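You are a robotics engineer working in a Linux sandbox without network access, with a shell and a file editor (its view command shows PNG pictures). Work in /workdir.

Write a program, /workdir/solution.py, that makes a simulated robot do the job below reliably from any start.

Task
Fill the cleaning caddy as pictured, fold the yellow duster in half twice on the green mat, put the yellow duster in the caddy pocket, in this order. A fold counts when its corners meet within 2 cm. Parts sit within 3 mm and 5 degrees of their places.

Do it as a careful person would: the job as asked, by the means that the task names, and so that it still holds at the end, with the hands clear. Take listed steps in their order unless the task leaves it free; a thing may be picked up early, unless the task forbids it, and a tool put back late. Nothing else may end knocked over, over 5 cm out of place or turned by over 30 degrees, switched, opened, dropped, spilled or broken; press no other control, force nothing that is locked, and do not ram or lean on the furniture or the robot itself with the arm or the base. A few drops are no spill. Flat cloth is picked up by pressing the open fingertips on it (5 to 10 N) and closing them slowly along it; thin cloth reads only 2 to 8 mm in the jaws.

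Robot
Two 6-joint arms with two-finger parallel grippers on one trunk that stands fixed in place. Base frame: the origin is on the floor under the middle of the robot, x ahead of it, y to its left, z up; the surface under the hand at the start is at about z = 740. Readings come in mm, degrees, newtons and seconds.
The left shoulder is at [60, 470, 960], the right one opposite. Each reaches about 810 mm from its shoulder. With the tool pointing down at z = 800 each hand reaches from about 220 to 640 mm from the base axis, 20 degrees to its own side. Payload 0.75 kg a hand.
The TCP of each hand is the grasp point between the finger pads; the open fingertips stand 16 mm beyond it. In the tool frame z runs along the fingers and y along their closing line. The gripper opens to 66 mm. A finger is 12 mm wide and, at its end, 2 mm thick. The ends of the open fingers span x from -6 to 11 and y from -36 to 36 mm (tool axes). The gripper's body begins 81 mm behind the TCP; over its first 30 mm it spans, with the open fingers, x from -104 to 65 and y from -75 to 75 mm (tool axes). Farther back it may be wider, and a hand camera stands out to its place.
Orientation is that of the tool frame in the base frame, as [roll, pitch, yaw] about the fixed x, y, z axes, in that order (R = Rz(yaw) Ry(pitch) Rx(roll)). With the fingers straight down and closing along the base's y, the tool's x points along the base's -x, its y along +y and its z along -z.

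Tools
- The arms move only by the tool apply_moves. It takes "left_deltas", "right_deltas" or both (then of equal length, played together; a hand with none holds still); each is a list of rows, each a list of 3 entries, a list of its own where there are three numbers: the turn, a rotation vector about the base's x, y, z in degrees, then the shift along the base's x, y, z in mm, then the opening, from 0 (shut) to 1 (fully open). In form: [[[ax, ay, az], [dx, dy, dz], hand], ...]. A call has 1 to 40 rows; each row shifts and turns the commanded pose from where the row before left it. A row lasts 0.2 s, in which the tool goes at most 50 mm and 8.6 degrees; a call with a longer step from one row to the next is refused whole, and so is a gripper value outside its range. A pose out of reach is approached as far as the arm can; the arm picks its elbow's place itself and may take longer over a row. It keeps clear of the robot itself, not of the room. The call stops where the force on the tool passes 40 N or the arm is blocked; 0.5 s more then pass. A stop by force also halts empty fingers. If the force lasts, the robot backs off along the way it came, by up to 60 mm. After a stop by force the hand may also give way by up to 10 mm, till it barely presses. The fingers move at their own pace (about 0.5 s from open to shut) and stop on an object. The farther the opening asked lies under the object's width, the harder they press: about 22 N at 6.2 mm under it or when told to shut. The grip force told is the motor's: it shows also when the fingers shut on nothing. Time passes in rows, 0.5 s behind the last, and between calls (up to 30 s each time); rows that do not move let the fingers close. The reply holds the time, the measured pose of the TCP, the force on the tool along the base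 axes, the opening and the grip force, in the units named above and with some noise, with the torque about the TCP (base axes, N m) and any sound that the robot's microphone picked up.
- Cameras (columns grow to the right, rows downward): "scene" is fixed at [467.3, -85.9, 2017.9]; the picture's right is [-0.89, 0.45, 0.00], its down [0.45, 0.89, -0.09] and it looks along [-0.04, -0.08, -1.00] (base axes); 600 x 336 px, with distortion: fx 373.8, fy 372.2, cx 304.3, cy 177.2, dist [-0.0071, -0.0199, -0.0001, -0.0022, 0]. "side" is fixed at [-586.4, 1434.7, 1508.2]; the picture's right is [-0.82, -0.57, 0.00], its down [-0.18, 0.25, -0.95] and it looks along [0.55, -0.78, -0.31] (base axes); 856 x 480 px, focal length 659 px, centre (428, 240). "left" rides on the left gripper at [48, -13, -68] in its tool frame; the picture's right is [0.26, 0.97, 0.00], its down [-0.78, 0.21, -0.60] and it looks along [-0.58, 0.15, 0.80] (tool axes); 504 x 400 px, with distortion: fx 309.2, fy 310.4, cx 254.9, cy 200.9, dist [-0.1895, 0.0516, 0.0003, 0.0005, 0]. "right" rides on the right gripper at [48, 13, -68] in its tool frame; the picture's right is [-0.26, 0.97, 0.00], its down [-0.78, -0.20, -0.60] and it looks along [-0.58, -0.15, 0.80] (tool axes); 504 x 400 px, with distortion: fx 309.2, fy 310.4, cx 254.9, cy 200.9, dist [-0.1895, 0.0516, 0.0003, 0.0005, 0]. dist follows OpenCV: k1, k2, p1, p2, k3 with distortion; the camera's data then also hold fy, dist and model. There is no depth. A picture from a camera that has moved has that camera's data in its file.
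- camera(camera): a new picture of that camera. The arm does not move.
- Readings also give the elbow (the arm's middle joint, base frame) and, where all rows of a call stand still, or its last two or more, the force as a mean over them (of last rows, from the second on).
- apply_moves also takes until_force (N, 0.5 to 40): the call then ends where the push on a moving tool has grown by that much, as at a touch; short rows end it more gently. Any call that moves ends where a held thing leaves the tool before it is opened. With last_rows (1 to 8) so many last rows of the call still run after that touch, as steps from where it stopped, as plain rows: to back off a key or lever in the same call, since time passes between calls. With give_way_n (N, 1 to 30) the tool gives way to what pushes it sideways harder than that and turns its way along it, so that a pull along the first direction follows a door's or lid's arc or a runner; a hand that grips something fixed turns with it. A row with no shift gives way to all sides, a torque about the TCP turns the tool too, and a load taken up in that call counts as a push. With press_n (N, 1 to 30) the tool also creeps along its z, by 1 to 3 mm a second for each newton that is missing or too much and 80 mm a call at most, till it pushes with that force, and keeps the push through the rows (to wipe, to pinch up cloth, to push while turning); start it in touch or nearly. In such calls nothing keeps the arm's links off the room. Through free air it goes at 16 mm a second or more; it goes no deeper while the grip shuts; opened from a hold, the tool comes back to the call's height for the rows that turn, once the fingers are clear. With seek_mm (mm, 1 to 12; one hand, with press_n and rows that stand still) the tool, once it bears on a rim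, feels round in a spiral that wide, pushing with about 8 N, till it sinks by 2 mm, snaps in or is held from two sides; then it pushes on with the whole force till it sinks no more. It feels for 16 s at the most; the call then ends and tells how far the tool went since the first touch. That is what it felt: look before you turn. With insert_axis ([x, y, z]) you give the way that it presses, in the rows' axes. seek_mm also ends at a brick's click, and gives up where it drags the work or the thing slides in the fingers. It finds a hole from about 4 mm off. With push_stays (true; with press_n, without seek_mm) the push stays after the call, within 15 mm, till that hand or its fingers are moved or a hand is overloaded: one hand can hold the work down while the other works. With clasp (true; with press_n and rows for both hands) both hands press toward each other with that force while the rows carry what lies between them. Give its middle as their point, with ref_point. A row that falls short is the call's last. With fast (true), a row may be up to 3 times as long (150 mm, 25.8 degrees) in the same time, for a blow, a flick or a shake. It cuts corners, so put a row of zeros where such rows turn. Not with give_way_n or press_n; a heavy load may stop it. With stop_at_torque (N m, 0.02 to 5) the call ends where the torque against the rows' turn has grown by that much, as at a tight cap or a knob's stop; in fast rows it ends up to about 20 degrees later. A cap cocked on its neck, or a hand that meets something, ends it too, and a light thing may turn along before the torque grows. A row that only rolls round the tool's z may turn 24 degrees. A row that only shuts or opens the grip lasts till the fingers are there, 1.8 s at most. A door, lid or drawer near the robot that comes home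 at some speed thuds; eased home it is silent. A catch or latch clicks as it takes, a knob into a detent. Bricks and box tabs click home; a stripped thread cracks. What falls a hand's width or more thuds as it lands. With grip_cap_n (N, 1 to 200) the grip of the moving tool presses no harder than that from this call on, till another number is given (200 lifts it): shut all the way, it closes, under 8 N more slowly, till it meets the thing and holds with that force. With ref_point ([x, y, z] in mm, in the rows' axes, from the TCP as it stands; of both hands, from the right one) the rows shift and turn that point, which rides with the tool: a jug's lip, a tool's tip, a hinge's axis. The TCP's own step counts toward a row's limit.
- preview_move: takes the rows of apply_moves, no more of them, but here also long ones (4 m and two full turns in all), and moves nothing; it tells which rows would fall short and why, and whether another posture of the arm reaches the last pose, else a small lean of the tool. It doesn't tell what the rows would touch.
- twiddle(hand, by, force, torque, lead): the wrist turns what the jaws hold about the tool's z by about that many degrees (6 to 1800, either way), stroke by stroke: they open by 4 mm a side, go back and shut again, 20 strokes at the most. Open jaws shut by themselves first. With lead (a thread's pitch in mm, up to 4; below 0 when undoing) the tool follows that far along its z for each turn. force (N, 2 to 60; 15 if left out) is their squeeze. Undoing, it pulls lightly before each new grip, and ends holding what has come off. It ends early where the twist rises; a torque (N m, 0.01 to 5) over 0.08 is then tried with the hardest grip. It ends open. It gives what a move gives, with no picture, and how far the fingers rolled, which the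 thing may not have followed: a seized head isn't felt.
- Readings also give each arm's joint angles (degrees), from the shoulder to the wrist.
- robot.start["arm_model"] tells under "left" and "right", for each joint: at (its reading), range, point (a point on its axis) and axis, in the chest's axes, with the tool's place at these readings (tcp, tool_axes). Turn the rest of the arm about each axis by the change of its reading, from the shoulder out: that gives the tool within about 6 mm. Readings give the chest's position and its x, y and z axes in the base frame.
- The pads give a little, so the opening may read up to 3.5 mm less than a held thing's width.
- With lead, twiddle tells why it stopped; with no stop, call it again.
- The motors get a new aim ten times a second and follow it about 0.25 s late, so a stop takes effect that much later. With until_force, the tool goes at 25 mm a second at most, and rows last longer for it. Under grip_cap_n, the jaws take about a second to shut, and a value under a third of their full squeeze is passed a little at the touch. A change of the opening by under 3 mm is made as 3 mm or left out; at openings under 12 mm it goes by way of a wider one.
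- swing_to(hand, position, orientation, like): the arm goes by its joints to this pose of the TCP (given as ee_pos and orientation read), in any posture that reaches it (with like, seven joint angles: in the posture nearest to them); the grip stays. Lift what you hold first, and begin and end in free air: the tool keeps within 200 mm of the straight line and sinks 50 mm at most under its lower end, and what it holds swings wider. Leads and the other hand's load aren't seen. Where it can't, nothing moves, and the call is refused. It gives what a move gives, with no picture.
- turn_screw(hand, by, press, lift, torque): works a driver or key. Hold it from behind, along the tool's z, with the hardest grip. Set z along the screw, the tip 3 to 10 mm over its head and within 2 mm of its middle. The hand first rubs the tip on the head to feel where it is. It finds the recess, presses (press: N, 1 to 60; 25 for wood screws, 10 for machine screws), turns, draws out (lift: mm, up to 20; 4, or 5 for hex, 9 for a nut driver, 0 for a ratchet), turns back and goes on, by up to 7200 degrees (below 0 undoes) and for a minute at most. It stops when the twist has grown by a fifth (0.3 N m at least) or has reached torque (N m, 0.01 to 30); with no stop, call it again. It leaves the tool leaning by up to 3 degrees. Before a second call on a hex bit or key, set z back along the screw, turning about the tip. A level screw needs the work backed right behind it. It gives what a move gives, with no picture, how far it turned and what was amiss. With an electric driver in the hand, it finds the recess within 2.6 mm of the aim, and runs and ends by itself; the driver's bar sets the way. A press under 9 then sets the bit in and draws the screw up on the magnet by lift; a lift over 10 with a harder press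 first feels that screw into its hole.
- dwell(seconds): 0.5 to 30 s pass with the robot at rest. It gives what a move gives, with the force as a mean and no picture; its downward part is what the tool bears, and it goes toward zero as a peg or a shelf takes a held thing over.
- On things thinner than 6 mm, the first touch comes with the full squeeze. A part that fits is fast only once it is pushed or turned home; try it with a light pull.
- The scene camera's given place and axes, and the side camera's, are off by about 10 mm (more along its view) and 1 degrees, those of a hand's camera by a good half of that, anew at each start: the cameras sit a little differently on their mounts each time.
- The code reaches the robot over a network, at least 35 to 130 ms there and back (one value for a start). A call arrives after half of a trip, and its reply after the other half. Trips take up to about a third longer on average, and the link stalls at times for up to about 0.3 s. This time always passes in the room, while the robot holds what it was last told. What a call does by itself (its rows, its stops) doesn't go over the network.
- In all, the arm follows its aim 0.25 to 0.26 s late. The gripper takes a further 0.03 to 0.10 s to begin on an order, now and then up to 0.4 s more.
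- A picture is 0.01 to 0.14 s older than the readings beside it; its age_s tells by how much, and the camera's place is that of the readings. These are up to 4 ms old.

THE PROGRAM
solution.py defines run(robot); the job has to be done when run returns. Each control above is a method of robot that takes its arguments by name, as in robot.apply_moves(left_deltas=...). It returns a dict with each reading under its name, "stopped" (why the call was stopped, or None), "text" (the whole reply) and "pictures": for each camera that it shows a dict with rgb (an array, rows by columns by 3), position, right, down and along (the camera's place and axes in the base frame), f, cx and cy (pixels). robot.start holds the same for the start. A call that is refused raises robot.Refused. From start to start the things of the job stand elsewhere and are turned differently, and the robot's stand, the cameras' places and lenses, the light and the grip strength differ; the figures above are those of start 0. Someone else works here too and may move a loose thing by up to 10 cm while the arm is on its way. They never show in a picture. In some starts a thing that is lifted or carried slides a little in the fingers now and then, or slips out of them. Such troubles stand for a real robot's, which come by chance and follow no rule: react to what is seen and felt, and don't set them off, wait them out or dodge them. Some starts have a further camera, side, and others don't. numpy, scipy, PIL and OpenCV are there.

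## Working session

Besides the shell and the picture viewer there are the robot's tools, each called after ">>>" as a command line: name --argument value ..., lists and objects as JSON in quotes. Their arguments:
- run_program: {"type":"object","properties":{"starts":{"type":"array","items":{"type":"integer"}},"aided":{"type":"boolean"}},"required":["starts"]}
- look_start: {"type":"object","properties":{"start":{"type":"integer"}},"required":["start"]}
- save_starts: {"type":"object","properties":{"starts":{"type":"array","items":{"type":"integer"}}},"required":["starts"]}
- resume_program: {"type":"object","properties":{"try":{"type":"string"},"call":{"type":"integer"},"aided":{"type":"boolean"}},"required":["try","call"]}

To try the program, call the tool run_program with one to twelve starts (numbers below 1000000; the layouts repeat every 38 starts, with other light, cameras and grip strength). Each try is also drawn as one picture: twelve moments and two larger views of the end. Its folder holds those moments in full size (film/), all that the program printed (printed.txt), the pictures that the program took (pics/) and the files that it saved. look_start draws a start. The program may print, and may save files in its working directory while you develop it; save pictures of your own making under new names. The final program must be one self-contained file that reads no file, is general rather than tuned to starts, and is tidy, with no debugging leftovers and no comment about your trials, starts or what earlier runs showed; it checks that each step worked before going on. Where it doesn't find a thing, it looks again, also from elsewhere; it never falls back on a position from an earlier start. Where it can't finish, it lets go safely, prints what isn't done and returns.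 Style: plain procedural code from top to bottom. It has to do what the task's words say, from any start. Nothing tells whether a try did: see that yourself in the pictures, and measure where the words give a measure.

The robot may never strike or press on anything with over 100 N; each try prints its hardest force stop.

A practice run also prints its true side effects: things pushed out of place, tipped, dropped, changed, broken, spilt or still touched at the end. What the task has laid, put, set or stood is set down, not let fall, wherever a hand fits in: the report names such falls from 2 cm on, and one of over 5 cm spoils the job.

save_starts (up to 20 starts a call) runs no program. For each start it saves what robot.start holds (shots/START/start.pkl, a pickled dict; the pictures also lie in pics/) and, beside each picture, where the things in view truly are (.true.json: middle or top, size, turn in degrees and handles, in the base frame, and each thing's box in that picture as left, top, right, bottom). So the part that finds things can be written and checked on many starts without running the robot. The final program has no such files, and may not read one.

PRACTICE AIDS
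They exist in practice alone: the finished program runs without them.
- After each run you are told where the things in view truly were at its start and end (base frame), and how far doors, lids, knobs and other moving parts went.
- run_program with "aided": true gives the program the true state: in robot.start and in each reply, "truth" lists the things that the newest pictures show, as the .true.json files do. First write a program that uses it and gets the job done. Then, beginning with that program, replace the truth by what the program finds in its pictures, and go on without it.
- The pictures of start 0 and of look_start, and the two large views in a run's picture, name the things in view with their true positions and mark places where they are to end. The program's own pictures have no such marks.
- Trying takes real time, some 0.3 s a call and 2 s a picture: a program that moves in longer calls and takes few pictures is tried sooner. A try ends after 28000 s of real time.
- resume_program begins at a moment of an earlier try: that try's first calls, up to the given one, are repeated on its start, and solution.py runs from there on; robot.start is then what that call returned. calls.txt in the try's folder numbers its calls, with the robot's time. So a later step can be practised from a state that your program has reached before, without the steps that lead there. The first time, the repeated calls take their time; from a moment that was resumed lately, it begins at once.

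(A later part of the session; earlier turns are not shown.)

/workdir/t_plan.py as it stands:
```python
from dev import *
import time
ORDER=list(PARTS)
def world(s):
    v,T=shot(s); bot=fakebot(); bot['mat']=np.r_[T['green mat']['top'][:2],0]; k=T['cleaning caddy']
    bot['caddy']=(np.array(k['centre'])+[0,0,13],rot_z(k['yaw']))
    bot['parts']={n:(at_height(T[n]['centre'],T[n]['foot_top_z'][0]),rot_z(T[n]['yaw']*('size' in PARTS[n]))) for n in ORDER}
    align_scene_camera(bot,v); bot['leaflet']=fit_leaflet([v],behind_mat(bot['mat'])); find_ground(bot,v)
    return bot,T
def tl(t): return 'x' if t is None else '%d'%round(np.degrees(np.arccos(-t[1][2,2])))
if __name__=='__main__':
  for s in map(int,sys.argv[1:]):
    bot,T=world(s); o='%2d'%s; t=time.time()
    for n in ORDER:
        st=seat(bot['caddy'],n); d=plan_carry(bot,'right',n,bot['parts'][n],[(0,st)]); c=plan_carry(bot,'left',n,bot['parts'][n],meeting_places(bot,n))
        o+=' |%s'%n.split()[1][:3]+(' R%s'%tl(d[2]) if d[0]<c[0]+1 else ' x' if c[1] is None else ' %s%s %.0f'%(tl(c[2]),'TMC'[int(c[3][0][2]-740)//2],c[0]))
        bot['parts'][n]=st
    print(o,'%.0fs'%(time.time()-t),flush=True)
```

```bash
cd /workdir && cat src/p9_cloth.py && cat x_cloth.py && cat src/x_log.py
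```

```text
# ---------------------------------------------------------------- handling the duster

JOINT_GIVE = np.array([.45, .28, .2, .2, .1, .2])  # degrees for each N m
PRESS = 6.5
DUSTER_HALF = 141.


def is_cloth(rgb):
    red, blue = ratios(rgb)
    return (red > .97) & (blue < .47) & (rgb[..., 0] > 60)


def duster_outline(views, middle, reach, z):
    """Points along the outline of the duster, as pictures show it on a level."""
    grid = ground(middle[:2] - reach, middle[:2] + reach, 1., z)
    votes = np.zeros(grid.shape[:2], np.float32)
    for view in views:
        pixels = project(view, grid)
        rgb = sample(view['rgb'], pixels)
        votes += (sample(unhidden(view), pixels) > .9) * np.where((rgb[..., 0] - rgb[..., 2] > .42 * np.percentile(rgb[..., 0], 95)) & is_cloth(rgb), 1, -2)
    mask = cv2.morphologyEx(np.uint8(votes > 0), cv2.MORPH_CLOSE, np.ones((15, 15)))
    contours = cv2.findContours(cv2.morphologyEx(mask, cv2.MORPH_OPEN, np.ones((3, 3))), cv2.RETR_EXTERNAL, cv2.CHAIN_APPROX_NONE)[0]
    contour = max(contours, key=cv2.contourArea)
    return grid[contour[:, 0, 1], contour[:, 0, 0]]


def corners_of(outline):
    """The near left, near right, far right and far left corners of an outline."""
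    angle = wrap(cv2.minAreaRect(np.float32(outline[:, :2]))[2], 90)
    reaches = [outline @ rot_z(angle + diagonal)[:, 0] for diagonal in (135, 225, 315, 45)]
    return np.array([outline[reach > reach.max() - 1.5].mean(0) for reach in reaches])


def fingertip(R):
    """The middle between the fingertips' lowest points, in the tool frame."""
    return np.array([2.5 + 6 * np.clip(-4 * R[2, 0], -1, 1), 0, 16])


def tip_of(bot, hand):
    p, R = pose(bot, hand)
    return p + R @ fingertip(R)


def pose_at(station):
    """The tool's pose at a station: the fingertips' point, the heading along which they close, the lean that way, tilt and roll."""
    R = rot_z(station[3]) @ rot_y(station[4]) @ tool_frame(-90, *station[5:])
    return station[:3] - R @ fingertip(R), R


def plan_stations(bot, hand, ways, gap):
    """The cost of taking a hand through these (point, heading, lean, leeway) with one tilt and roll, and the stations for it."""
    solids, best = obstacles(bot), (np.inf, None)
    for roll in (0, 180):
        for tilt in sorted(range(-54, 55, 3), key=abs):
            total, stations = abs(tilt) / 10, []
            for point, towards, lean, leeway in ways:
                options = [(np.inf, None)]
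                for change in range(-leeway, leeway + 1, 5):
                    station = np.r_[point, towards, lean + change, tilt, roll]
                    room = joint_room(hand, *pose_at(station))
                    if room > 3:
                        q = inverse(hand, *pose_at(station))
                        options.append((abs(change) / 15 + 20 / room + (q[5] / 120) ** 2 + (q[3] / 70) ** 2, station))
                cost, station = min(options, key=lambda option: option[0])
                total += cost / len(ways)
                if total >= best[0]:
                    break
                p, R = pose_at(station)
                free = clearance(hand, p + 12 * UP, R, gap if not stations else 30, solids)
                total += 10 / free / len(ways) if free > 3 else np.inf
                stations.append(station)
            if total < best[0] and np.abs(np.diff([inverse(hand, *pose_at(s))[5] for s in stations])).max() < 150:
                best = (total, np.array(stations))
    return best


def through(hand, stations, pace=9.):
    """Joint angles along a rounded line through stations."""
    for _ in range(3):
        cuts = np.stack([.75 * stations[:-1] + .25 * stations[1:], .25 * stations[:-1] + .75 * stations[1:]], 1)
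        stations = np.vstack([stations[0], cuts.reshape(-1, 7), stations[-1]])
    lengths = np.r_[0, np.cumsum(norm(np.diff(stations[:, :4], axis=0)))]
    along = steps(int(lengths[-1] / pace) + 1) * lengths[-1]
    return [inverse(hand, *pose_at(s)) for s in np.array([np.interp(along, lengths, column) for column in stations.T]).T]


def pressing_aim(bot, hand, p, R, force):
    """The command with which a hand at this pose bears straight down with a force."""
    q = reading_for(hand, p, R, bot[hand]['errors'])
    heights = [compose(forward(hand, q + step), (fingertip(R), R))[0][2] for step in np.vstack([np.eye(6), np.zeros(6)]) / 100]
    torques = force * np.degrees(heights[6] - np.array(heights[:6])) / 10
    leads = friction_leads(q)
    return q + np.where(np.arange(6) == 1, leads[1], leads.mean(0)) + JOINT_GIVE * torques


def pinch(bot, tools, gap, drift=0, force=PRESS):
    """Press the open fingertips on the cloth at these poses and close them, while the hand drifts so far."""
    for hand, (p, R) in tools.items():
        travel(bot, hand, raised(hand, p, R, p[2] + 40), obstacles(bot), gap=gap)
    follow(bot, {hand: line(hand, pose(bot, hand), (p + 5 * UP, R), 8) for hand, (p, R) in tools.items()})
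    for hand, (p, R) in tools.items():
        settle(bot, hand, p + 5 * UP, R, 1.5)
    openings = np.r_[[gap] * 6, np.linspace(gap, 14, 8)[1:], [0] * 4]
    forces = force * np.r_[0, .3, .6, [1] * 12, .4, 0]
    for _ in range(4):
        aims = {hand: [pressing_aim(bot, hand, p + drift * (1 - opening / gap), R, force) for opening, force in zip(openings, forces)]
                for hand, (p, R) in tools.items()}
        try:
            return play(bot, aims, {hand: openings / FULL_OPENING for hand in tools})
        except Trouble as trouble:
            say('pinch stopped', trouble)  # DEV
            if 'left the tool' not in str(trouble):
                raise
        openings = np.minimum(openings, min(bot[hand]['gap'] for hand in tools))


def draping(end, towards, length, lean):
    """The ways of a hand that lays down cloth hanging so long from it, moving along a heading till it is over a point."""
    return [(end - rot_z(towards)[:, 0] * back + up * UP, towards, lean * share, 30)
            for back, up, share in ((length + 35, length + 22, 0), (length + 12, length - 6, 0), (length - 19, length - 26, .2),
                                    (15, 14, 1), (0, 11, 1))]


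def release(bot, hands, away):
    follow(bot, {hand: [joints(bot, hand)] * 2 for hand in hands}, {hand: [.25, .4] for hand in hands})
    poses = {hand: pose(bot, hand) for hand in hands}
    follow(bot, {hand: line(hand, (p, R), raised(hand, p + 15 * away, R, p[2] + 70), 8) for hand, (p, R) in poses.items()})
STARTS = [25, 63, 101, 139, 6, 44, 82, 120, 24, 62, 100, 138]


def result(bot, label):
    C = true_corners(bot)
    say(label, *[(c - C[0]).round() for c in C[1:]], 'max %.0f' % max(norm(a - b) for a in C for b in C), 'top', TRUTH['yellow duster']['top_z'])


def observe(bot, z):
    park(bot, HANDS, obstacles(bot))
    view = look(bot, 'scene')
    bot['outline'] = duster_outline([view], bot['mat'], 210, z)
    C = corners_of(bot['outline'])
    say('seen', *C[:, :2].round())
    return C


def axes_of(C):
    return unit(C[3] + C[2] - C[0] - C[1]), unit(C[0] + C[3] - C[1] - C[2])


def go(bot, plans, pace=9, rest=2):
    follow(bot, {h: (lambda p: p + p[-1:] * rest)(through(h, plans[h], pace)) for h in plans})


def first_fold(bot, inset=9, gap=40, lean=25):
    quick_bearings(bot)
    bot['parts'] = {n: seat(bot['caddy'], n) for n in PARTS}
    TAG[0] = 'yellow duster 1'
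    C = observe(bot, CLOTH_TOP)
    u, v = axes_of(C)
    mat = at_height(bot['mat'], MAT_TOP)
    spine = at_height([max(345, mat[0] - 140), np.clip(C.mean(0)[1], mat[1] - 35, mat[1] + 35)], MAT_TOP)
    L = DUSTER_HALF - gap / 2
    plans = {}
    for h in HANDS:
        side = -SENSE[h] * v * (DUSTER_HALF - inset)
        a = C.mean(0) + side
        ways = [(a, heading(-u), 0, 0), (a + L * UP, heading(-u), 0, 30)] + draping(spine + side + u * gap / 2, heading(-u), L, lean)
        cost, plans[h] = plan_stations(bot, h, ways, gap)
    pinch(bot, {h: pose_at(plans[h][0]) for h in HANDS}, gap)
    go(bot, {h: plans[h][:3] for h in HANDS})
    go(bot, {h: plans[h][2:] for h in HANDS}, 7)
    release(bot, HANDS, -u)
    T = true_corners(bot)
    say('RESULT', (T[3] - T[0]).round(), (T[2] - T[1]).round(), 'top', TRUTH['yellow duster']['top_z'])
    TAG[0] = 'yellow duster 2'
    return observe(bot, MAT_TOP + 4)


def brush(bot, a, b, lean=0):
    """closed fingers from a to b"""
    h = heading(b - a)
    cost, plan = plan_stations(bot, 'right', [(a + 30 * UP, h, lean, 30), (a, h, lean, 30), (a + (b - a) * .1, h, lean, 30), (b, h, lean, 30), (b + 40 * UP, h, lean, 30)], 0)
    travel(bot, 'right', pose_at(plan[0]), obstacles(bot), gap=0)
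    go(bot, {'right': plan[:2]}, 6)
    settle(bot, 'right', *pose_at(plan[1]), 1)
    go(bot, {'right': plan[1:4]}, 6)
    tell(bot, 'brushed')
    go(bot, {'right': plan[3:]}, 8)


def edge_pinch(bot, edge, inward, gap, out, drop):
    """station point, held point and lean for a pinch with the outer finger beyond the edge"""
    across = np.cross(UP, inward)
    near = bot['outline'][np.abs((bot['outline'] - edge) @ across) < 8]
    a = at_height(edge + inward * (np.min((near - edge) @ inward) + gap / 2 - out), MAT_TOP + drop / 2)
    return a, a + inward * gap / 2, np.degrees(drop / gap)


def drag_in(bot, out, gap, drop, force):
    TAG[0] = 'yellow duster 3'
    C = observe(bot, MAT_TOP + 8)
    inspect(bot, 'right', C.mean(0), facing('right', C.mean(0)), 250, obstacles(bot))
    say('third', out, gap, drop, force)
    u, v = axes_of(C)
    a, held, side = edge_pinch(bot, (C[1] + C[2]) / 2, v, gap, out, drop)
    bite = gap - out
    pocket = bot['caddy'][0] + bot['caddy'][1] @ POCKET
    towards = wrap(heading(bot['caddy'][1][:, 0]) + 90, 90) - 90
    d = rot_z(towards)[:, 0]
    entry = pocket - d * 100
    end = pocket + d * (70 - bite + 8)
    mid = at_height(entry - d * 90, MAT_TOP + 45)
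    ways = [(a, heading(-v), side, 0), (held - v * 25 + 28 * UP, heading(-v), 10, 20), (mid, (towards + heading(mid - held)) / 2, 15, 30), (entry + 55 * UP, towards, 15, 30),
            (pocket - d * 20 + 45 * UP, towards, 15, 30), (end - d * 10 + 22 * UP, towards, 10, 30), (end + 12 * UP, towards, 10, 30)]
    cost, plan = plan_stations(bot, 'right', ways, gap)
    say('plan', round(cost, 1), plan[:, 3], plan[:, 4], plan[0, 5:])
    pinch(bot, {'right': pose_at(plan[0])}, gap, v * gap / 2, force)
    tell(bot, 'closed3')
    look(bot, 'right')
    plan[0, :3] = held
    go(bot, {'right': plan}, 8)
    tell(bot, 'there3')
    release(bot, ['right'], d)
    result(bot, 'RESULT3')
    inspect(bot, 'right', pocket, facing('right', pocket), 260, obstacles(bot))


# ---- development harness (not part of the final program)
import pickle, traceback, time
LOG = []
TRUTH = {}
np.set_printoptions(precision=1, suppress=True, linewidth=200)


class Spy:
    def __init__(self, robot):
        self.robot, self.start, self.Refused, self.clock, self.n = robot, robot.start, robot.Refused, 0, 0
        TRUTH.update({t['name']: t for t in robot.start.get('truth', [])})

    def __getattr__(self, name):
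        def call(**kw):
            r = getattr(self.robot, name)(**kw)
            self.n += 1
            for t in r.get('truth', []):
                o = TRUTH.get(t['name'])
                if o and 'centre' in t and t['name'] in (*PARTS, 'cleaning caddy', 'yellow duster') and BOT and t['name'] not in TAG[0]:
                    if norm(np.subtract(t['centre'], o['centre'])) > 4:
                        say('!! MOVED', t['name'], o['centre'], t['centre'], t.get('tilt'), 'during', name, TAG[0])
            TRUTH.update({t['name']: t for t in r.get('truth', [])})
            self.clock = r.get('clock', self.clock)
            e = dict(call=name, n=self.n, kw=kw, reply={k: v for k, v in r.items() if k != 'text'}, clock=self.clock, tag=TAG[0])
            if BOT:
                e['bot'] = {h: {k: np.copy(v) for k, v in BOT[0][h].items() if k in ('aim', 'errors', 'gap', 'lead')} for h in HANDS}
                e['mat'] = BOT[0].get('mat')
                e['state'] = pickle.dumps({k: v for k, v in BOT[0].items() if k not in ('robot', 'ground')})
            LOG.append(e)
            return r
        return call


TAG, BOT, OFFSET = [''], [], [0]
import os
START = int(os.getcwd().split('start')[-1].split('_')[0]) if 'start' in os.getcwd() else -1


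def say(*a):
    with open('say.txt', 'a') as f:
        print('[%d %.0fs]' % (BOT[0]['robot'].n, BOT[0]['robot'].clock), *a, file=f)


def run(robot):
    bot = wake(Spy(robot))
    BOT.append(bot)
    try:
        experiment(bot)
    except Exception:
        say(traceback.format_exc())
        print(traceback.format_exc()[-400:])
    finally:
        pickle.dump({k: v for k, v in bot.items() if k != 'robot'}, open('bot.pkl', 'wb'))
        pickle.dump(LOG, open('log.pkl', 'wb'))


def truth_off(bot, name, p):
    if name not in TRUTH or 'green mat' not in TRUTH:
        return ''
    c = at_height(bot['mat'], 0) + rot_z(bot['mat'][2]) @ (np.array(TRUTH[name]['centre'], float) - at_height(TRUTH['green mat']['top'], 0))
    return 'TRUTH %s tilt %s' % (np.round((p - c)[:2], 1), TRUTH[name].get('tilt'))


def truth_of(name):
    t = TRUTH.get(name)
    return t and (t['centre'], t.get('tilt'), 'caddy', TRUTH['cleaning caddy']['centre'])


def load_state(bot, run, call):
    entry = [e for e in pickle.load(open(f'/workdir/runs/{run}/log.pkl', 'rb')) if e['n'] == call][0]
    old = pickle.load(open(f'/workdir/runs/{run}/bot.pkl', 'rb'))
    bot.update(pickle.loads(entry['state']))
    if 'ground' in old:
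        bot['ground'] = old['ground']
    note_readings(bot, bot['robot'].start)
    bot['robot'].n = call


def cal_point(bot, c):
    return at_height(bot['mat'], 0) + rot_z(bot['mat'][2]) @ (np.array(c, float) - at_height(TRUTH['green mat']['top'], 0))


def true_corners(bot):
    return np.array([cal_point(bot, c) for c in TRUTH['yellow duster']['own_corners']])


def quick_bearings(bot):
    """calibration (cached by start number); parts and caddy from the truth"""
    import glob
    bot.update({'leaflet': behind_mat(np.array([400., 0, 0])), 'parts': {}, 'filled': [], 'last seen': {}})
    park(bot, HANDS, unexplored(bot))
    scene = look(bot, 'scene')
    old = [pickle.load(open(f, 'rb')) for f in sorted(glob.glob(f'/workdir/runs/*_start{START}/bot.pkl')) if f.split('/')[3] >= '015']
    old = [o for o in old if 'ground' in o]
    if old:
        for k in ('mat', 'gains', 'scene', 'leaflet', 'ground'):
            bot[k] = old[0][k]
        for h in HANDS:
            bot[h]['errors'] = old[0][h]['errors']
    else:
        bot['mat'] = find_mat([scene])
        bot['leaflet'], views = behind_mat(bot['mat']), []
        TAG[0] = 'mat'
        for hand in HANDS:
            target = at_height(bot['mat'], MAT_TOP) + [-30, -SENSE[hand] * 50, 0]
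            for p, R in most_varied(hand, viewpoints(hand, target, (300, 460), unexplored(bot), .75), 10):
                views.append(look_from(bot, hand, p, R, unexplored(bot)))
            park(bot, [hand], unexplored(bot))
        balance_colours(bot, views + [scene])
        calibrate(bot, views, bot['mat'])
        align_scene_camera(bot, scene)
        find_ground(bot, scene)
        bot['leaflet'] = fit_leaflet(views + [scene], fit_leaflet([scene], behind_mat(bot['mat'])))
    k = TRUTH['cleaning caddy']
    bot['caddy'] = (cal_point(bot, k['centre']) + [0, 0, 13], rot_z(k['yaw'] + bot['mat'][2]))
    bot['parts'] = {n: (at_height(cal_point(bot, TRUTH[n]['centre']), TRUTH[n]['foot_top_z'][0]), rot_z(TRUTH[n]['yaw'] * ('size' in PARTS[n])))
                    for n in PARTS if n in TRUTH}


def tell(bot, what):
    C = true_corners(bot)
    f = lambda a: '(' + ' '.join('%.0f' % x for x in a) + ')'
    say(what, *[f(c) for c in C], 'top %.0f open %.2f' % (TRUTH['yellow duster']['top_z'], TRUTH['yellow duster']['lies_open']),
        *[h[0] + f(tip_of(bot, h)) + ' g%.1f F%.0f' % (bot[h]['gap'], bot[h]['force'][2]) for h in HANDS if tip_of(bot, h)[2] < 950])
```

```bash
cd /workdir && cat src/p3_room.py && cat src/p7_find.py && cat e12.py && cat src/p5_caddy.py | head -40
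```

```text
# ---------------------------------------------------------------- keeping clear of things

def box_points(low, high, spacing):
    axes = [np.linspace(a, b, int(np.ceil((b - a) / spacing)) + 1) for a, b in zip(low, high)]
    points = np.stack(np.meshgrid(*axes), -1).reshape(-1, 3)
    return points[np.any((points == low) | (points == high), 1)]


def finger_points(gap):
    """Points on both fingers, in the tool frame."""
    back = np.array([0., 6, 12, 20, 28, 37, 46, 56, 66, 80])
    low, high = np.maximum(-3.5 - .3 * back, -24), np.minimum(8.5 + .3 * back, 30)
    return np.concatenate([(low + (high - low) * along, side * (gap / 2 + out * (2 + .28 * back)), 16 - back)
                           for side in (-1, 1) for out in (0, 1) for along in (0, .5, 1)], 1).T


def body_points(hand):
    """Points on the gripper's rail, motor and cameras and on the wrist, in the tool frame."""
    camera = CAMERA_AT[hand] + [4, 0, -6]
    return np.concatenate([box_points([-20, -75, -108], [20, 75, -81], 15), box_points(camera - 14, camera + 14, 14),
                           box_points([-104, -24, -140], [-50, 24, -88], 18),
                           box_points([-30, -32, -230], [30, 32, -110], 32)])


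BODY = {hand: body_points(hand) for hand in HANDS}


def solid(centre, half, R=np.eye(3), is_round=False):
    return {'centre': np.array(centre, float), 'half': np.array(half, float), 'R': R, 'round': is_round}


def distance_to(solids, points):
    """How far each point is from the nearest of these boxes and cylinders."""
    flat = np.ascontiguousarray(points.reshape(-1, 3).T)
    least = np.full(flat.shape[1], np.inf)
    for s in solids:
        over = np.abs(s['R'].T @ flat - (s['centre'] @ s['R'])[:, None])
        if s['round']:
            over[0] = np.sqrt(over[0] ** 2 + over[1] ** 2)
        over -= s['half'][:, None]
        least = np.minimum(least, np.sqrt(np.sum(np.maximum(over, 0) ** 2, 0)) + np.minimum(over.max(0), 0))
    return least.reshape(points.shape[:-1])


def furniture(bot):
    """The table, the robot's own stand, the leaflet behind the mat, and the synthesizer's end of the table."""
    foot, frame = bot['leaflet']
    return [solid([500, 0, TABLE - 500], [2000, 2000, 500]), solid([0, 0, 640], [192, 800, 200]),
            solid(foot + frame @ [146, 0, 96], [84, 212, 153], frame @ rot_y(30)),
            solid(foot + frame @ [20, 1000, 0], [260, 290, 80], frame)]


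def clearance(hand, p, R, gap, solids, load=()):
    points = np.concatenate([finger_points(gap), BODY[hand], np.reshape(load, (-1, 3))])
    return distance_to(solids, p + points @ R.T).min()


def path_clearance(hand, path, gap, solids, load=()):
    points = np.concatenate([finger_points(gap), BODY[hand], np.reshape(load, (-1, 3))])
    return distance_to(solids, np.array([p + points @ R.T for p, R in (forward(hand, q) for q in path)])).min()


def raised(hand, p, R, z):
    """The pose lifted to a height, and drawn towards the shoulder as far as the arm's reach demands."""
    p = at_height(p, max(p[2], z))
    for _ in range(40):
        if inverse(hand, p, R)[2] >= JOINT_LOW[2] - 1:
            break
        p = p + 5 * unit(at_height(SHOULDER[hand], p[2]) - p)
    return p, R


def route(bot, hand, p, R, solids, margin=20., pace=28.):
    """Joint angles that take a hand to a pose: directly if the way is free, else up, over and down."""
    here, goal, gap, load = pose(bot, hand), (p, R), bot[hand]['gap'], bot[hand]['load']
    margin = min(margin, *(clearance(hand, *end, gap, solids, load) - 1.5 for end in (here, goal)))
    best = (-np.inf, None)
    for z, back in ((0, 0), (880, 0), (920, 0), (960, 0), (1000, 0), (1000, 70), (1060, 70), (1060, 160)):
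        first, last = (raised(hand, end[0] + back * unit(at_height(SHOULDER[hand] - end[0], 0)), end[1], z)
                       for end in (here, goal))
        path = arc(hand, inverse(hand, *first), inverse(hand, *last), pace)
        if z:
            path = line(hand, here, first, pace) + path + line(hand, last, goal, pace)
        free = path_clearance(hand, path, gap, solids, load)
        if free > best[0]:
            best = (free, path)
        if free >= margin:
            break
    return best[1]


def unexplored(bot):
    """What the hands keep clear of while they don't know yet what stands on the table."""
    return furniture(bot) + [solid([500, 0, TABLE], [2000, 2000, 115])]


def parking_pose(hand):
    """A pose at a hand's own side, out of the other hand's way and out of the scene camera's view."""
    return SHOULDER[hand] + [210, -SENSE[hand] * 150, 60], tool_frame(-SENSE[hand] * 35)


def park(bot, hands, solids):
    follow(bot, {hand: route(bot, hand, *parking_pose(hand), solids) for hand in hands})


def viewpoint(hand, target, distance, R):
    """The pose with this turn of the tool at which its camera sees the target just above the open fingertips."""
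    return target - R @ (CAMERA_AT[hand] + distance * turn(CAMERA_TURN[hand]) @ unit(np.array([0, -.2, 1]))), R


def viewpoints(hand, target, distances, solids, steepness=.7, count=600, margin=25):
    """Poses within reach and clear of things from which a hand's camera looks down on the target."""
    rng, found = np.random.default_rng(0), []
    for _ in range(count):
        towards = heading(target - SHOULDER[hand]) + rng.uniform(-50, 50)
        R = tool_frame(towards, rng.uniform(-30, 60), rng.uniform(-170, 170))
        p, R = viewpoint(hand, target, rng.uniform(*distances), R)
        if (-unit(target - p - R @ CAMERA_AT[hand])[2] > steepness and joint_room(hand, p, R) > 5
                and clearance(hand, p, R, FULL_OPENING, solids) > margin):
            found.append((p, R))
    return found


def most_varied(hand, poses, count):
    """So many of the poses, as different in their joint angles as can be, in an order that is short to travel."""
    q = np.array([inverse(hand, *candidate) for candidate in poses]) / [25, 25, 35, 40, 30, 80]
    chosen = [int(np.argmin(q[:, 5]))]
    while len(chosen) < min(count, len(poses)):
        chosen.append(int(np.argmax(norm(q[:, None] - q[chosen]).min(1))))
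    return [poses[i] for i in sorted(chosen, key=lambda i: q[i, 5])]


def look_from(bot, hand, p, R, solids):
    path = route(bot, hand, p, R, solids)
    follow(bot, {hand: path + path[-1:] * 2}, {hand: [bot[hand]['grip']]})
    return look(bot, hand)


# ---------------------------------------------------------------- looking for things

def middle_of(name, where):
    return where[0] + where[1][:, 2] * height_of(PARTS[name]) / 2


def is_standing(where):
    return where[1][2, 2] > .7


def other_parts(bot, name):
    return [s for other, where in bot['parts'].items() if other != name for s in part_solids(other, *where)]


def travel(bot, hand, goal, solids, gap=None, rest=0):
    """Take a hand to a pose by a free way, set its opening on the way, and let it rest for some rows."""
    path = route(bot, hand, *goal, solids)
    follow(bot, {hand: path + path[-1:] * rest}, None if gap is None else {hand: [min(gap / FULL_OPENING, 1)]})


def make_way(bot, hand, solids):
    """Park the other hand, unless it is parked."""
    other = HANDS[hand == 'left']
    if norm(pose(bot, other)[0] - parking_pose(other)[0]) > 50:
        park(bot, [other], solids)


def inspect(bot, hand, target, R, distance, solids, blockers=()):
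    """A picture of a target, with the tool turned about like R, from a pose that is safe and has it in sight."""
    options = sorted((abs(lean) / 15 + abs(swing) / 25 + 6 * (farther - 1), lean, swing, farther)
                     for lean in range(-48, 49, 12) for swing in range(-60, 61, 20) for farther in (1, 1.2, 1.45, 1.8))
    best = (-np.inf, None)
    for _, lean, swing, farther in options:
        p, turned = viewpoint(hand, target, distance * farther, rot_z(swing) @ R @ rot_y(lean))
        eye = p + turned @ CAMERA_AT[hand]
        if joint_room(hand, p, turned) > 3 and unit(eye - target)[2] > .55:
            sight = np.linspace(target - 15 * UP, eye, 20)[2:]
            free = clearance(hand, p, turned, FULL_OPENING, solids)
            merit = min(free, distance_to(blockers, sight).min() + 5) if free > 10 else -np.inf
            best = max(best, (merit, (p, turned)), key=lambda option: option[0])
            if merit > 20:
                break
    if best[1] is None:
        raise Trouble('there is no place to look from')
    make_way(bot, hand, solids)
    travel(bot, hand, best[1], solids, gap=FULL_OPENING, rest=2)
    return look(bot, hand)


def facing(hand, target, tilt=0., roll=0.):
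    return tool_frame(heading(target - SHOULDER[hand]), tilt, roll)


def on_ground(bot, points):
    """These points at the height of what lies under them: the table, the mat, the duster or the caddy."""
    known = bot['ground'][0]
    distance, nearest = cKDTree(known[:, :2]).query(points[:, :2])
    z = np.where(distance < 15, known[nearest, 2], TABLE)
    local = ((points - bot['caddy'][0]) @ bot['caddy'][1])[:, :2]
    z[np.all(np.abs(local) < CADDY_HALF, 1)] = TABLE + CADDY_HEIGHT
    z[np.all(np.abs(local - POCKET[:2]) < POCKET_HALF, 1)] = TABLE + CADDY_HEIGHT + POCKET[2]
    return np.c_[points[:, :2], z]


def pin_down(bot, name, views, where):
    """How well pictures bear out a part at rest near a rough pose, from 0 to 1, and its exact pose."""
    p, R = where
    p = at_height(p, on_ground(bot, middle_of(name, where)[None])[0, 2] + lift_of(name, R))
    spread = [8, 8, .5, .7, .7, 10 * ('size' in PARTS[name])] if is_standing(where) else [8, 8, 1.5, 2, 2, 10]
    p, R, in_sight, share = fit_part(name, views, p, R, other_parts(bot, name), spread)
    score = part_score(name, views, p[None], R)[0]
    say('   pin', name, p, 'n %d share %.2f score %.2f' % (in_sight, share, score), truth_off(bot, name, middle_of(name, (p, R))))  # DEV
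    return share * (in_sight > 20 and score > .15), (p, R)


def seek_part(bot, name, views, low, high, turns):
    """Search pictures for a part in an area, and note its pose if it is there."""
    score, p, R = search_part(name, views, on_ground(bot, ground(low, high, 5., 0).reshape(-1, 3)), turns)
    share, where = pin_down(bot, name, views, (p, R)) if score > .15 else (0, None)
    if share > .55:
        bot['parts'][name] = where
    return share > .55


def survey(bot):
    """Look over the left part of the table, from more and more places, until all parts are found."""
    solids, views = unexplored(bot), []
    low, high = bot['mat'][:2] + [-260, -200], bot['mat'][:2] + [400, 660]
    for spots in (((-110, 400), (-110, 230), (30, 270), (190, 300), (170, 420), (20, 420)),
                  ((240, 280), (50, 150), (-100, 60), (50, 530))):
        for spot in spots:
            target = at_height(bot['mat'][:2] + spot, TABLE + 40)
            views.append(inspect(bot, 'left', target, facing('left', target), 330, solids))
        for name in PARTS:
            if name not in bot['parts']:
                seek_part(bot, name, views, low, high, standing_turns(name))
        if len(bot['parts']) == len(PARTS):
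            return


def find_again(bot, name):
    """Look for a part, standing or lying, all over the table, beginning where it was last."""
    last = bot['last seen'].get(name, bot['mat'] + [0, 300, 0])
    spots = ground((330, -720), (700, 560), 140., TABLE + 20).reshape(-1, 3)
    spots = [at_height(last, TABLE + 20)] + sorted(spots, key=lambda spot: norm((spot - last)[:2]))
    solids = obstacles(bot) + unexplored(bot)
    for spot in spots:
        hand = HANDS[int(spot[1] < -40)]
        try:
            views = [inspect(bot, hand, spot, facing(hand, spot, 0, roll), 300, solids) for roll in (-40, 40)]
        except Trouble:
            continue
        for turns in (standing_turns(name) + lying_turns(name), standing_turns(name)):
            if seek_part(bot, name, views, spot[:2] - 150, spot[:2] + 150, turns):
                return
    raise Trouble(f'the {name} cannot be found')


def note_caddy(bot, caddy):
    bot['caddy'] = caddy
    bot['parts'].update({name: seat(caddy, name) for name in bot['filled']})


def find_caddy(bot):
    """Find the caddy in the scene camera's picture, and with an empty right hand take a closer look."""
    park(bot, HANDS, unexplored(bot))
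    scene = look(bot, 'scene')
    score, caddy = search_caddy(scene, bot['filled'])
    if score < .3:
        raise Trouble('the caddy cannot be found')
    caddy = fit_caddy([scene], caddy, bot['filled'], reaches=(3, 2))[:2]
    say('caddy score %.2f' % score, caddy[0], truth_off(bot, 'cleaning caddy', caddy[0]))  # DEV
    if not bot['right']['holds']:
        target = caddy[0] + caddy[1] @ [0, 95, 0]
        views = [inspect(bot, 'right', target, facing('right', target, 10, roll), 250, unexplored(bot)) for roll in (-50, 50)]
        blockers = [s for name in bot['filled'] for s in part_solids(name, *seat(caddy, name))]
        *caddy, in_sight, share = fit_caddy(views, caddy, bot['filled'], blockers)
        say('caddy', caddy[0], in_sight, share, truth_off(bot, 'cleaning caddy', caddy[0]))  # DEV
    note_caddy(bot, tuple(caddy))


def check_caddy(bot, view):
    """Update the caddy's pose from the right hand's picture; false if that shows the caddy to be elsewhere."""
    name, best = bot['right']['holds'], (0, None)
    blockers = other_parts(bot, name) + (part_solids(name, *compose(pose(bot, 'right'), bot['right']['held'])) if name else [])
    for reaches in ((6, 4, 3, 2), (16, 11, 7, 4, 3, 2)):
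        p, R, in_sight, share = fit_caddy([view], bot['caddy'], bot['filled'], blockers, (3, 3, .7, .1, .1, .7), reaches)
        say('   caddy', p - bot['caddy'][0], 'n %d share %.2f' % (in_sight, share))  # DEV
        if in_sight < 25:
            return True
        best = max(best, (share, (p, R)), key=lambda fit: fit[0])
        if share > .8:
            break
    if best[0] > .55:
        note_caddy(bot, best[1])
    return best[0] > .55


def get_bearings(bot):
    """Calibrate the arms and the cameras, and find the mat, the leaflet, the caddy and the parts."""
    bot.update({'leaflet': behind_mat(np.array([400., 0, 0])), 'parts': {}, 'filled': [], 'last seen': {}})
    park(bot, HANDS, unexplored(bot))
    TAG[0] = 'scene'  # DEV
    scene = look(bot, 'scene')
    bot['mat'] = find_mat([scene])
    bot['leaflet'], views = behind_mat(bot['mat']), []
    TAG[0] = 'mat'  # DEV
    for hand in HANDS:
        target = at_height(bot['mat'], MAT_TOP) + [-30, -SENSE[hand] * 50, 0]
        for p, R in most_varied(hand, viewpoints(hand, target, (300, 460), unexplored(bot), .75), 10):
            views.append(look_from(bot, hand, p, R, unexplored(bot)))
        park(bot, [hand], unexplored(bot))
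    balance_colours(bot, views + [scene])
    misfit = calibrate(bot, views, bot['mat'])
    align_scene_camera(bot, scene)
    find_ground(bot, scene)
    bot['leaflet'] = fit_leaflet(views + [scene], fit_leaflet([scene], behind_mat(bot['mat'])))
    say('cal %.2f' % np.median(misfit), bot['mat'], 'leaflet', bot['leaflet'][0])  # DEV
    TAG[0] = 'caddy'  # DEV
    find_caddy(bot)
    TAG[0] = 'survey'  # DEV
    survey(bot)
def arm_points(hand, p, R, gap=40):
    q = inverse(hand, p, R)
    elbow = SHOULDER[hand] + rot_z(SENSE[hand] * q[0]) @ rot_y(q[1]) @ UPPER_ARM
    return p + np.concatenate([finger_points(gap), BODY[hand]]) @ R.T, np.linspace(elbow, p - R[:, 2] * WRIST_TO_TCP, 12)


def apart(left, right):
    (a, fa), (b, fb) = arm_points('left', *left), arm_points('right', *right)
    return cKDTree(a).query(b)[0].min(), min(cKDTree(a).query(fb)[0].min(), cKDTree(b).query(fa)[0].min()) - 35


def experiment(bot):
    bot.update({'leaflet': behind_mat(np.array([460., 0, 0])), 'parts': {}})
    park(bot, HANDS, unexplored(bot))
    robot = bot['robot']
    for theta, near, far, rl, rr in [(20, -45, -5, 0, 0), (20, -45, -5, 180, 0), (20, -45, -5, 0, 180), (20, -45, -5, 180, 180), (20, -30, -5, 180, 0), (20, -30, -5, 0, 180),
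                                     (45, -45, -5, 0, 0), (45, -45, -5, 180, 0), (45, -45, -5, 0, 180), (45, -45, -5, 180, 180), (90, -30, 30, 180, 0), (90, -30, 30, 0, 180), (90, -15, 15, 180, 0), (90, -15, 15, 0, 180)]:
        u = rot_z(-theta)[:, 0]
        c = np.array([430., -60, 760])
        rows, info = {h: [] for h in HANDS}, []
        last = {h: bot[h]['aim'] for h in HANDS}
        D = [260, 220, 190, 170, 150, 135, 120, 105, 90]
        for i, d in enumerate([260] + D):
            poses = {'left': pose_at(np.r_[c - u * (d - 65) + (i == 0) * 100 * UP, -90 - theta, 0, near, rl]), 'right': pose_at(np.r_[c + u * 65 + (i == 0) * 100 * UP, -90 - theta, 0, far, rr])}
            for h in HANDS:
                q = inverse(h, *poses[h])
                rows[h].append(row_between(h, last[h], q, .6))
                last[h] = q
            info.append((d, *np.round(apart(poses['left'], poses['right']))))
        say('CONFIG', theta, near, far, rl, rr, 'room', [round(joint_room(h, *poses[h])) for h in HANDS], np.array(info)[1:].astype(int).tolist())
        try:
            say(robot.preview_move(left_deltas=rows['left'], right_deltas=rows['right'])['text'][:700])
        except Exception as e:
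            say('ERR', e)


# ---------------------------------------------------------------- the caddy and its leaflet

# The caddy's frame has its origin in the middle of its top, and y runs from the pocket to the holes.
CADDY_HALF, CADDY_HEIGHT, HOLE_DEPTH, HOLE_PLAY = np.array([100., 173.5]), 26., 20., .75
POCKET, POCKET_HALF = np.array([0., -73.5, -HOLE_DEPTH]), 94.


def hole_half(part):
    return HOLE_PLAY + np.array(part['foot'])


def seat(caddy, name):
    """The pose of a part that stands in its hole."""
    return caddy[0] + caddy[1] @ [*PARTS[name]['place'], -HOLE_DEPTH], caddy[1]


def caddy_solids(caddy):
    p, R = caddy
    return [solid(p + R @ [x, y, -13], [dx, dy, 13], R)
            for x, y, dx, dy in ((0, 97, 100, 76.5), (-97, 0, 3, 173.5), (97, 0, 3, 173.5), (0, -170.5, 100, 3))]


def caddy_edges(eye, filled):
    """The rims of the empty holes, the colour tags, and those sides of the top whose flank an eye doesn't see."""
    edges = [edge for edge in rectangle(0, 0, 0, CADDY_HALF, 8) if np.cross(edge[1][0], UP) @ (eye - edge[0][0]) < 0]
    for name, part in PARTS.items():
        (x, y), half = part['place'], hole_half(part)
        edges += rectangle(x, y - half[1] - 4.5, 0, (7.1, 2.6), 3.5)
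        if name not in filled and 'size' in part:
            edges += rectangle(x, y, 0, half, 5)
        elif name not in filled:
            points, along = ring(half[0], 0, 24)
            edges.append((points + [x, y, 0], along))
    return joined(edges)


def search_caddy(view, filled):
    """The score, up to 1, and the pose of what looks most like the caddy: dark wood with darker holes and a word."""
```

```bash
cd /workdir; cat t_f.py; cat t_s.py; cat t_m.py; cat ed.py; cat shots/0/pics/000_scene.true.json | head -c 2500
```

```text
from dev import *
from t_plan import world
import time
for s in range(38):
    bot,T=world(s); bot['parts']={n:seat(bot['caddy'],n) for n in PARTS}; t=time.time()
    C=np.array(T['yellow duster']['own_corners'],float); C[:,2]=744
    u,v=unit(C[3] + C[2] - C[0] - C[1]), unit(C[0] + C[3] - C[1] - C[2]); gap=40; inset=12; lean=25
    mat = at_height(bot['mat'], MAT_TOP)
    spine = at_height([max(345, mat[0] - 140), np.clip(C.mean(0)[1], mat[1] - 35, mat[1] + 35)], MAT_TOP)
    L = DUSTER_HALF - gap / 2; o='%2d %s'%(s,mat[:2].round())
    for h in HANDS:
        side = -SENSE[h] * v * (DUSTER_HALF - inset)
        a = C.mean(0) + side
        ways = [(a, heading(-u), 0, 0), (a + L * UP, heading(-u), 0, 30)] + draping(spine + side + u * gap / 2, heading(-u), L, lean)
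        cost, p = plan_stations(bot, h, ways, gap); o+=' | %.1f %s'%(cost,'' if p is None else p[-1,4:].round())
    print(o,'%.1fs'%(time.time()-t))
import sys,re
run=sys.argv[1]; keys=sys.argv[2].split(',')
for s in sys.argv[3:]:
    o=s+':'
    for l in open(f'runs/{run}_start{s}/say.txt'):
        m=re.match(r'\[\d+ \d+s\] (\S+) (.*)',l)
        if m and m[1] in keys:
            t=re.sub(r' +',' ',m[2]).replace('. ',' ').replace('.]',']').replace('[ ','[')
            o+=('\n   ' if len(t)>60 else ' | ')+m[1]+' '+t
    print(o)
"""t_m.py out cols scale run:n1,n2.. : montage of logged pictures (n<0 counts from the end; 'a' all after tag)"""
from dev import *
out,cols,scale=sys.argv[1],int(sys.argv[2]),float(sys.argv[3]); ims=[];lab=[]
for a in sys.argv[4:]:
    run,ns=a.split(':'); L=[e for e in pickle.load(open(f'runs/{run}/log.pkl','rb')) if e['call']=='camera']
    if ns[0].isalpha(): E=[e for e in L if e['tag'].startswith(ns) and e['kw']['camera']!='scene']
    else: E=[L[int(n)] if int(n)<0 else [e for e in L if e['n']==int(n)][0] for n in ns.split(',')]
    for e in E:
        c=e['kw']['camera']; ims.append(e['reply']['pictures'][c]['rgb'][...,::-1].copy()); lab.append(f"{run[4:]} {e['n']} {c}")
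mont(ims,cols,out,scale,lab)
import os
def _p(f): return f if os.path.exists(f) else '/workdir/src/'+f
def sub(f,a,b):
    f=_p(f); s=open(f).read(); assert s.count(a)==1,(s.count(a),a); open(f,'w').write(s.replace(a,b))
def between(f,a,b,new):
    f=_p(f); s=open(f).read(); i=s.index(a); j=s.index(b,i) if b else len(s); open(f,'w').write(s[:i]+new+s[j:])
{"time_s": 0.0, "things": [{"name": "cleaning caddy", "centre": [496.0, -529.0, 753.0], "size": [200.0, 347.0, 26.0], "yaw": -92.0, "tilt": 0, "foot_top_z": [740.0, 766.0], "box": [181, 46, 295, 141]}, {"name": "contact spray can", "centre": [306.0, 272.0, 792.0], "size": [35.0, 35.0, 105.0], "yaw": -56.0, "tilt": 0, "foot_top_z": [740.0, 845.0], "box": [391, 273, 410, 289]}, {"name": "key polish bottle", "centre": [548.0, 134.0, 788.0], "size": [40.0, 40.0, 96.0], "yaw": 142.0, "tilt": 0, "foot_top_z": [740.0, 836.0], "box": [308, 268, 320, 284]}, {"name": "swab tube", "centre": [579.0, 216.0, 782.0], "size": [30.0, 30.0, 85.0], "yaw": -48.0, "tilt": 0, "foot_top_z": [740.0, 825.0], "box": [312, 296, 322, 311]}, {"name": "key brush", "centre": [475.0, 73.0, 786.0], "size": [27.0, 27.0, 92.0], "yaw": -59.0, "tilt": 0, "foot_top_z": [740.0, 832.0], "box": [321, 244, 331, 254]}, {"name": "head cleaner bottle", "centre": [617.0, 140.0, 775.0], "size": [27.0, 27.0, 70.0], "yaw": -5.0, "tilt": 0, "foot_top_z": [740.0, 810.0], "box": [291, 281, 300, 292]}, {"name": "fader grease pot", "centre": [309.0, 60.0, 763.0], "size": [43.0, 43.0, 46.0], "yaw": -157.0, "tilt": 0, "foot_top_z": [740.0, 786.0], "box": [360, 215, 375, 229]}, {"name": "dust blower", "centre": [489.0, 254.0, 794.0], "size": [44.0, 44.0, 108.0], "yaw": -165.0, "tilt": 0, "foot_top_z": [740.0, 848.0], "box": [340, 293, 354, 309]}, {"name": "cleaning cassette box",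 "centre": [459.0, 160.0, 773.0], "size": [102.0, 14.0, 66.0], "yaw": -109.0, "tilt": 0, "foot_top_z": [740.0, 806.0], "box": [336, 254, 347, 288]}, {"name": "screen wipes pack", "centre": [415.0, 66.0, 770.0], "size": [50.0, 20.0, 60.0], "yaw": -98.0, "tilt": 0, "foot_top_z": [740.0, 800.0], "box": [334, 230, 347, 247]}, {"name": "yellow duster", "centre": [414.0, -217.0, 743.0], "corners": [[252.0, -90.0, 743.0], [285.0, -369.0, 744.0], [567.0, -340.0, 743.0], [534.0, -61.0, 743.0]], "top_z": 745.0, "own_corners": [[252.0, -90.0, 743.0], [285.0, -369.0, 744.0], [567.0, -340.0, 743.0], [534.0, -61.0, 743.0]], "lies_open": 1.0, "box": [246, 109, 361, 219]}, {"name": "green mat", "top": [410.0, -185.0, 742.0], "size": [380.0, 360.0], "yaw": -90.0}, {"name": "caddy pocket", "top": [423.0, -527.0, 746.0], "size": [188.0, 188.0], "yaw": -92.0}, {"name": "modular synth", "centre": [440.0, 705.0, 772.0], "size": [374.0, 140.0, 64.0], "yaw": -90.0, "tilt": 0, "foot_top_z": [740.0, 804.0], "box": [406, 354, 417, 359]}, {"name": "yellow patch plu
```

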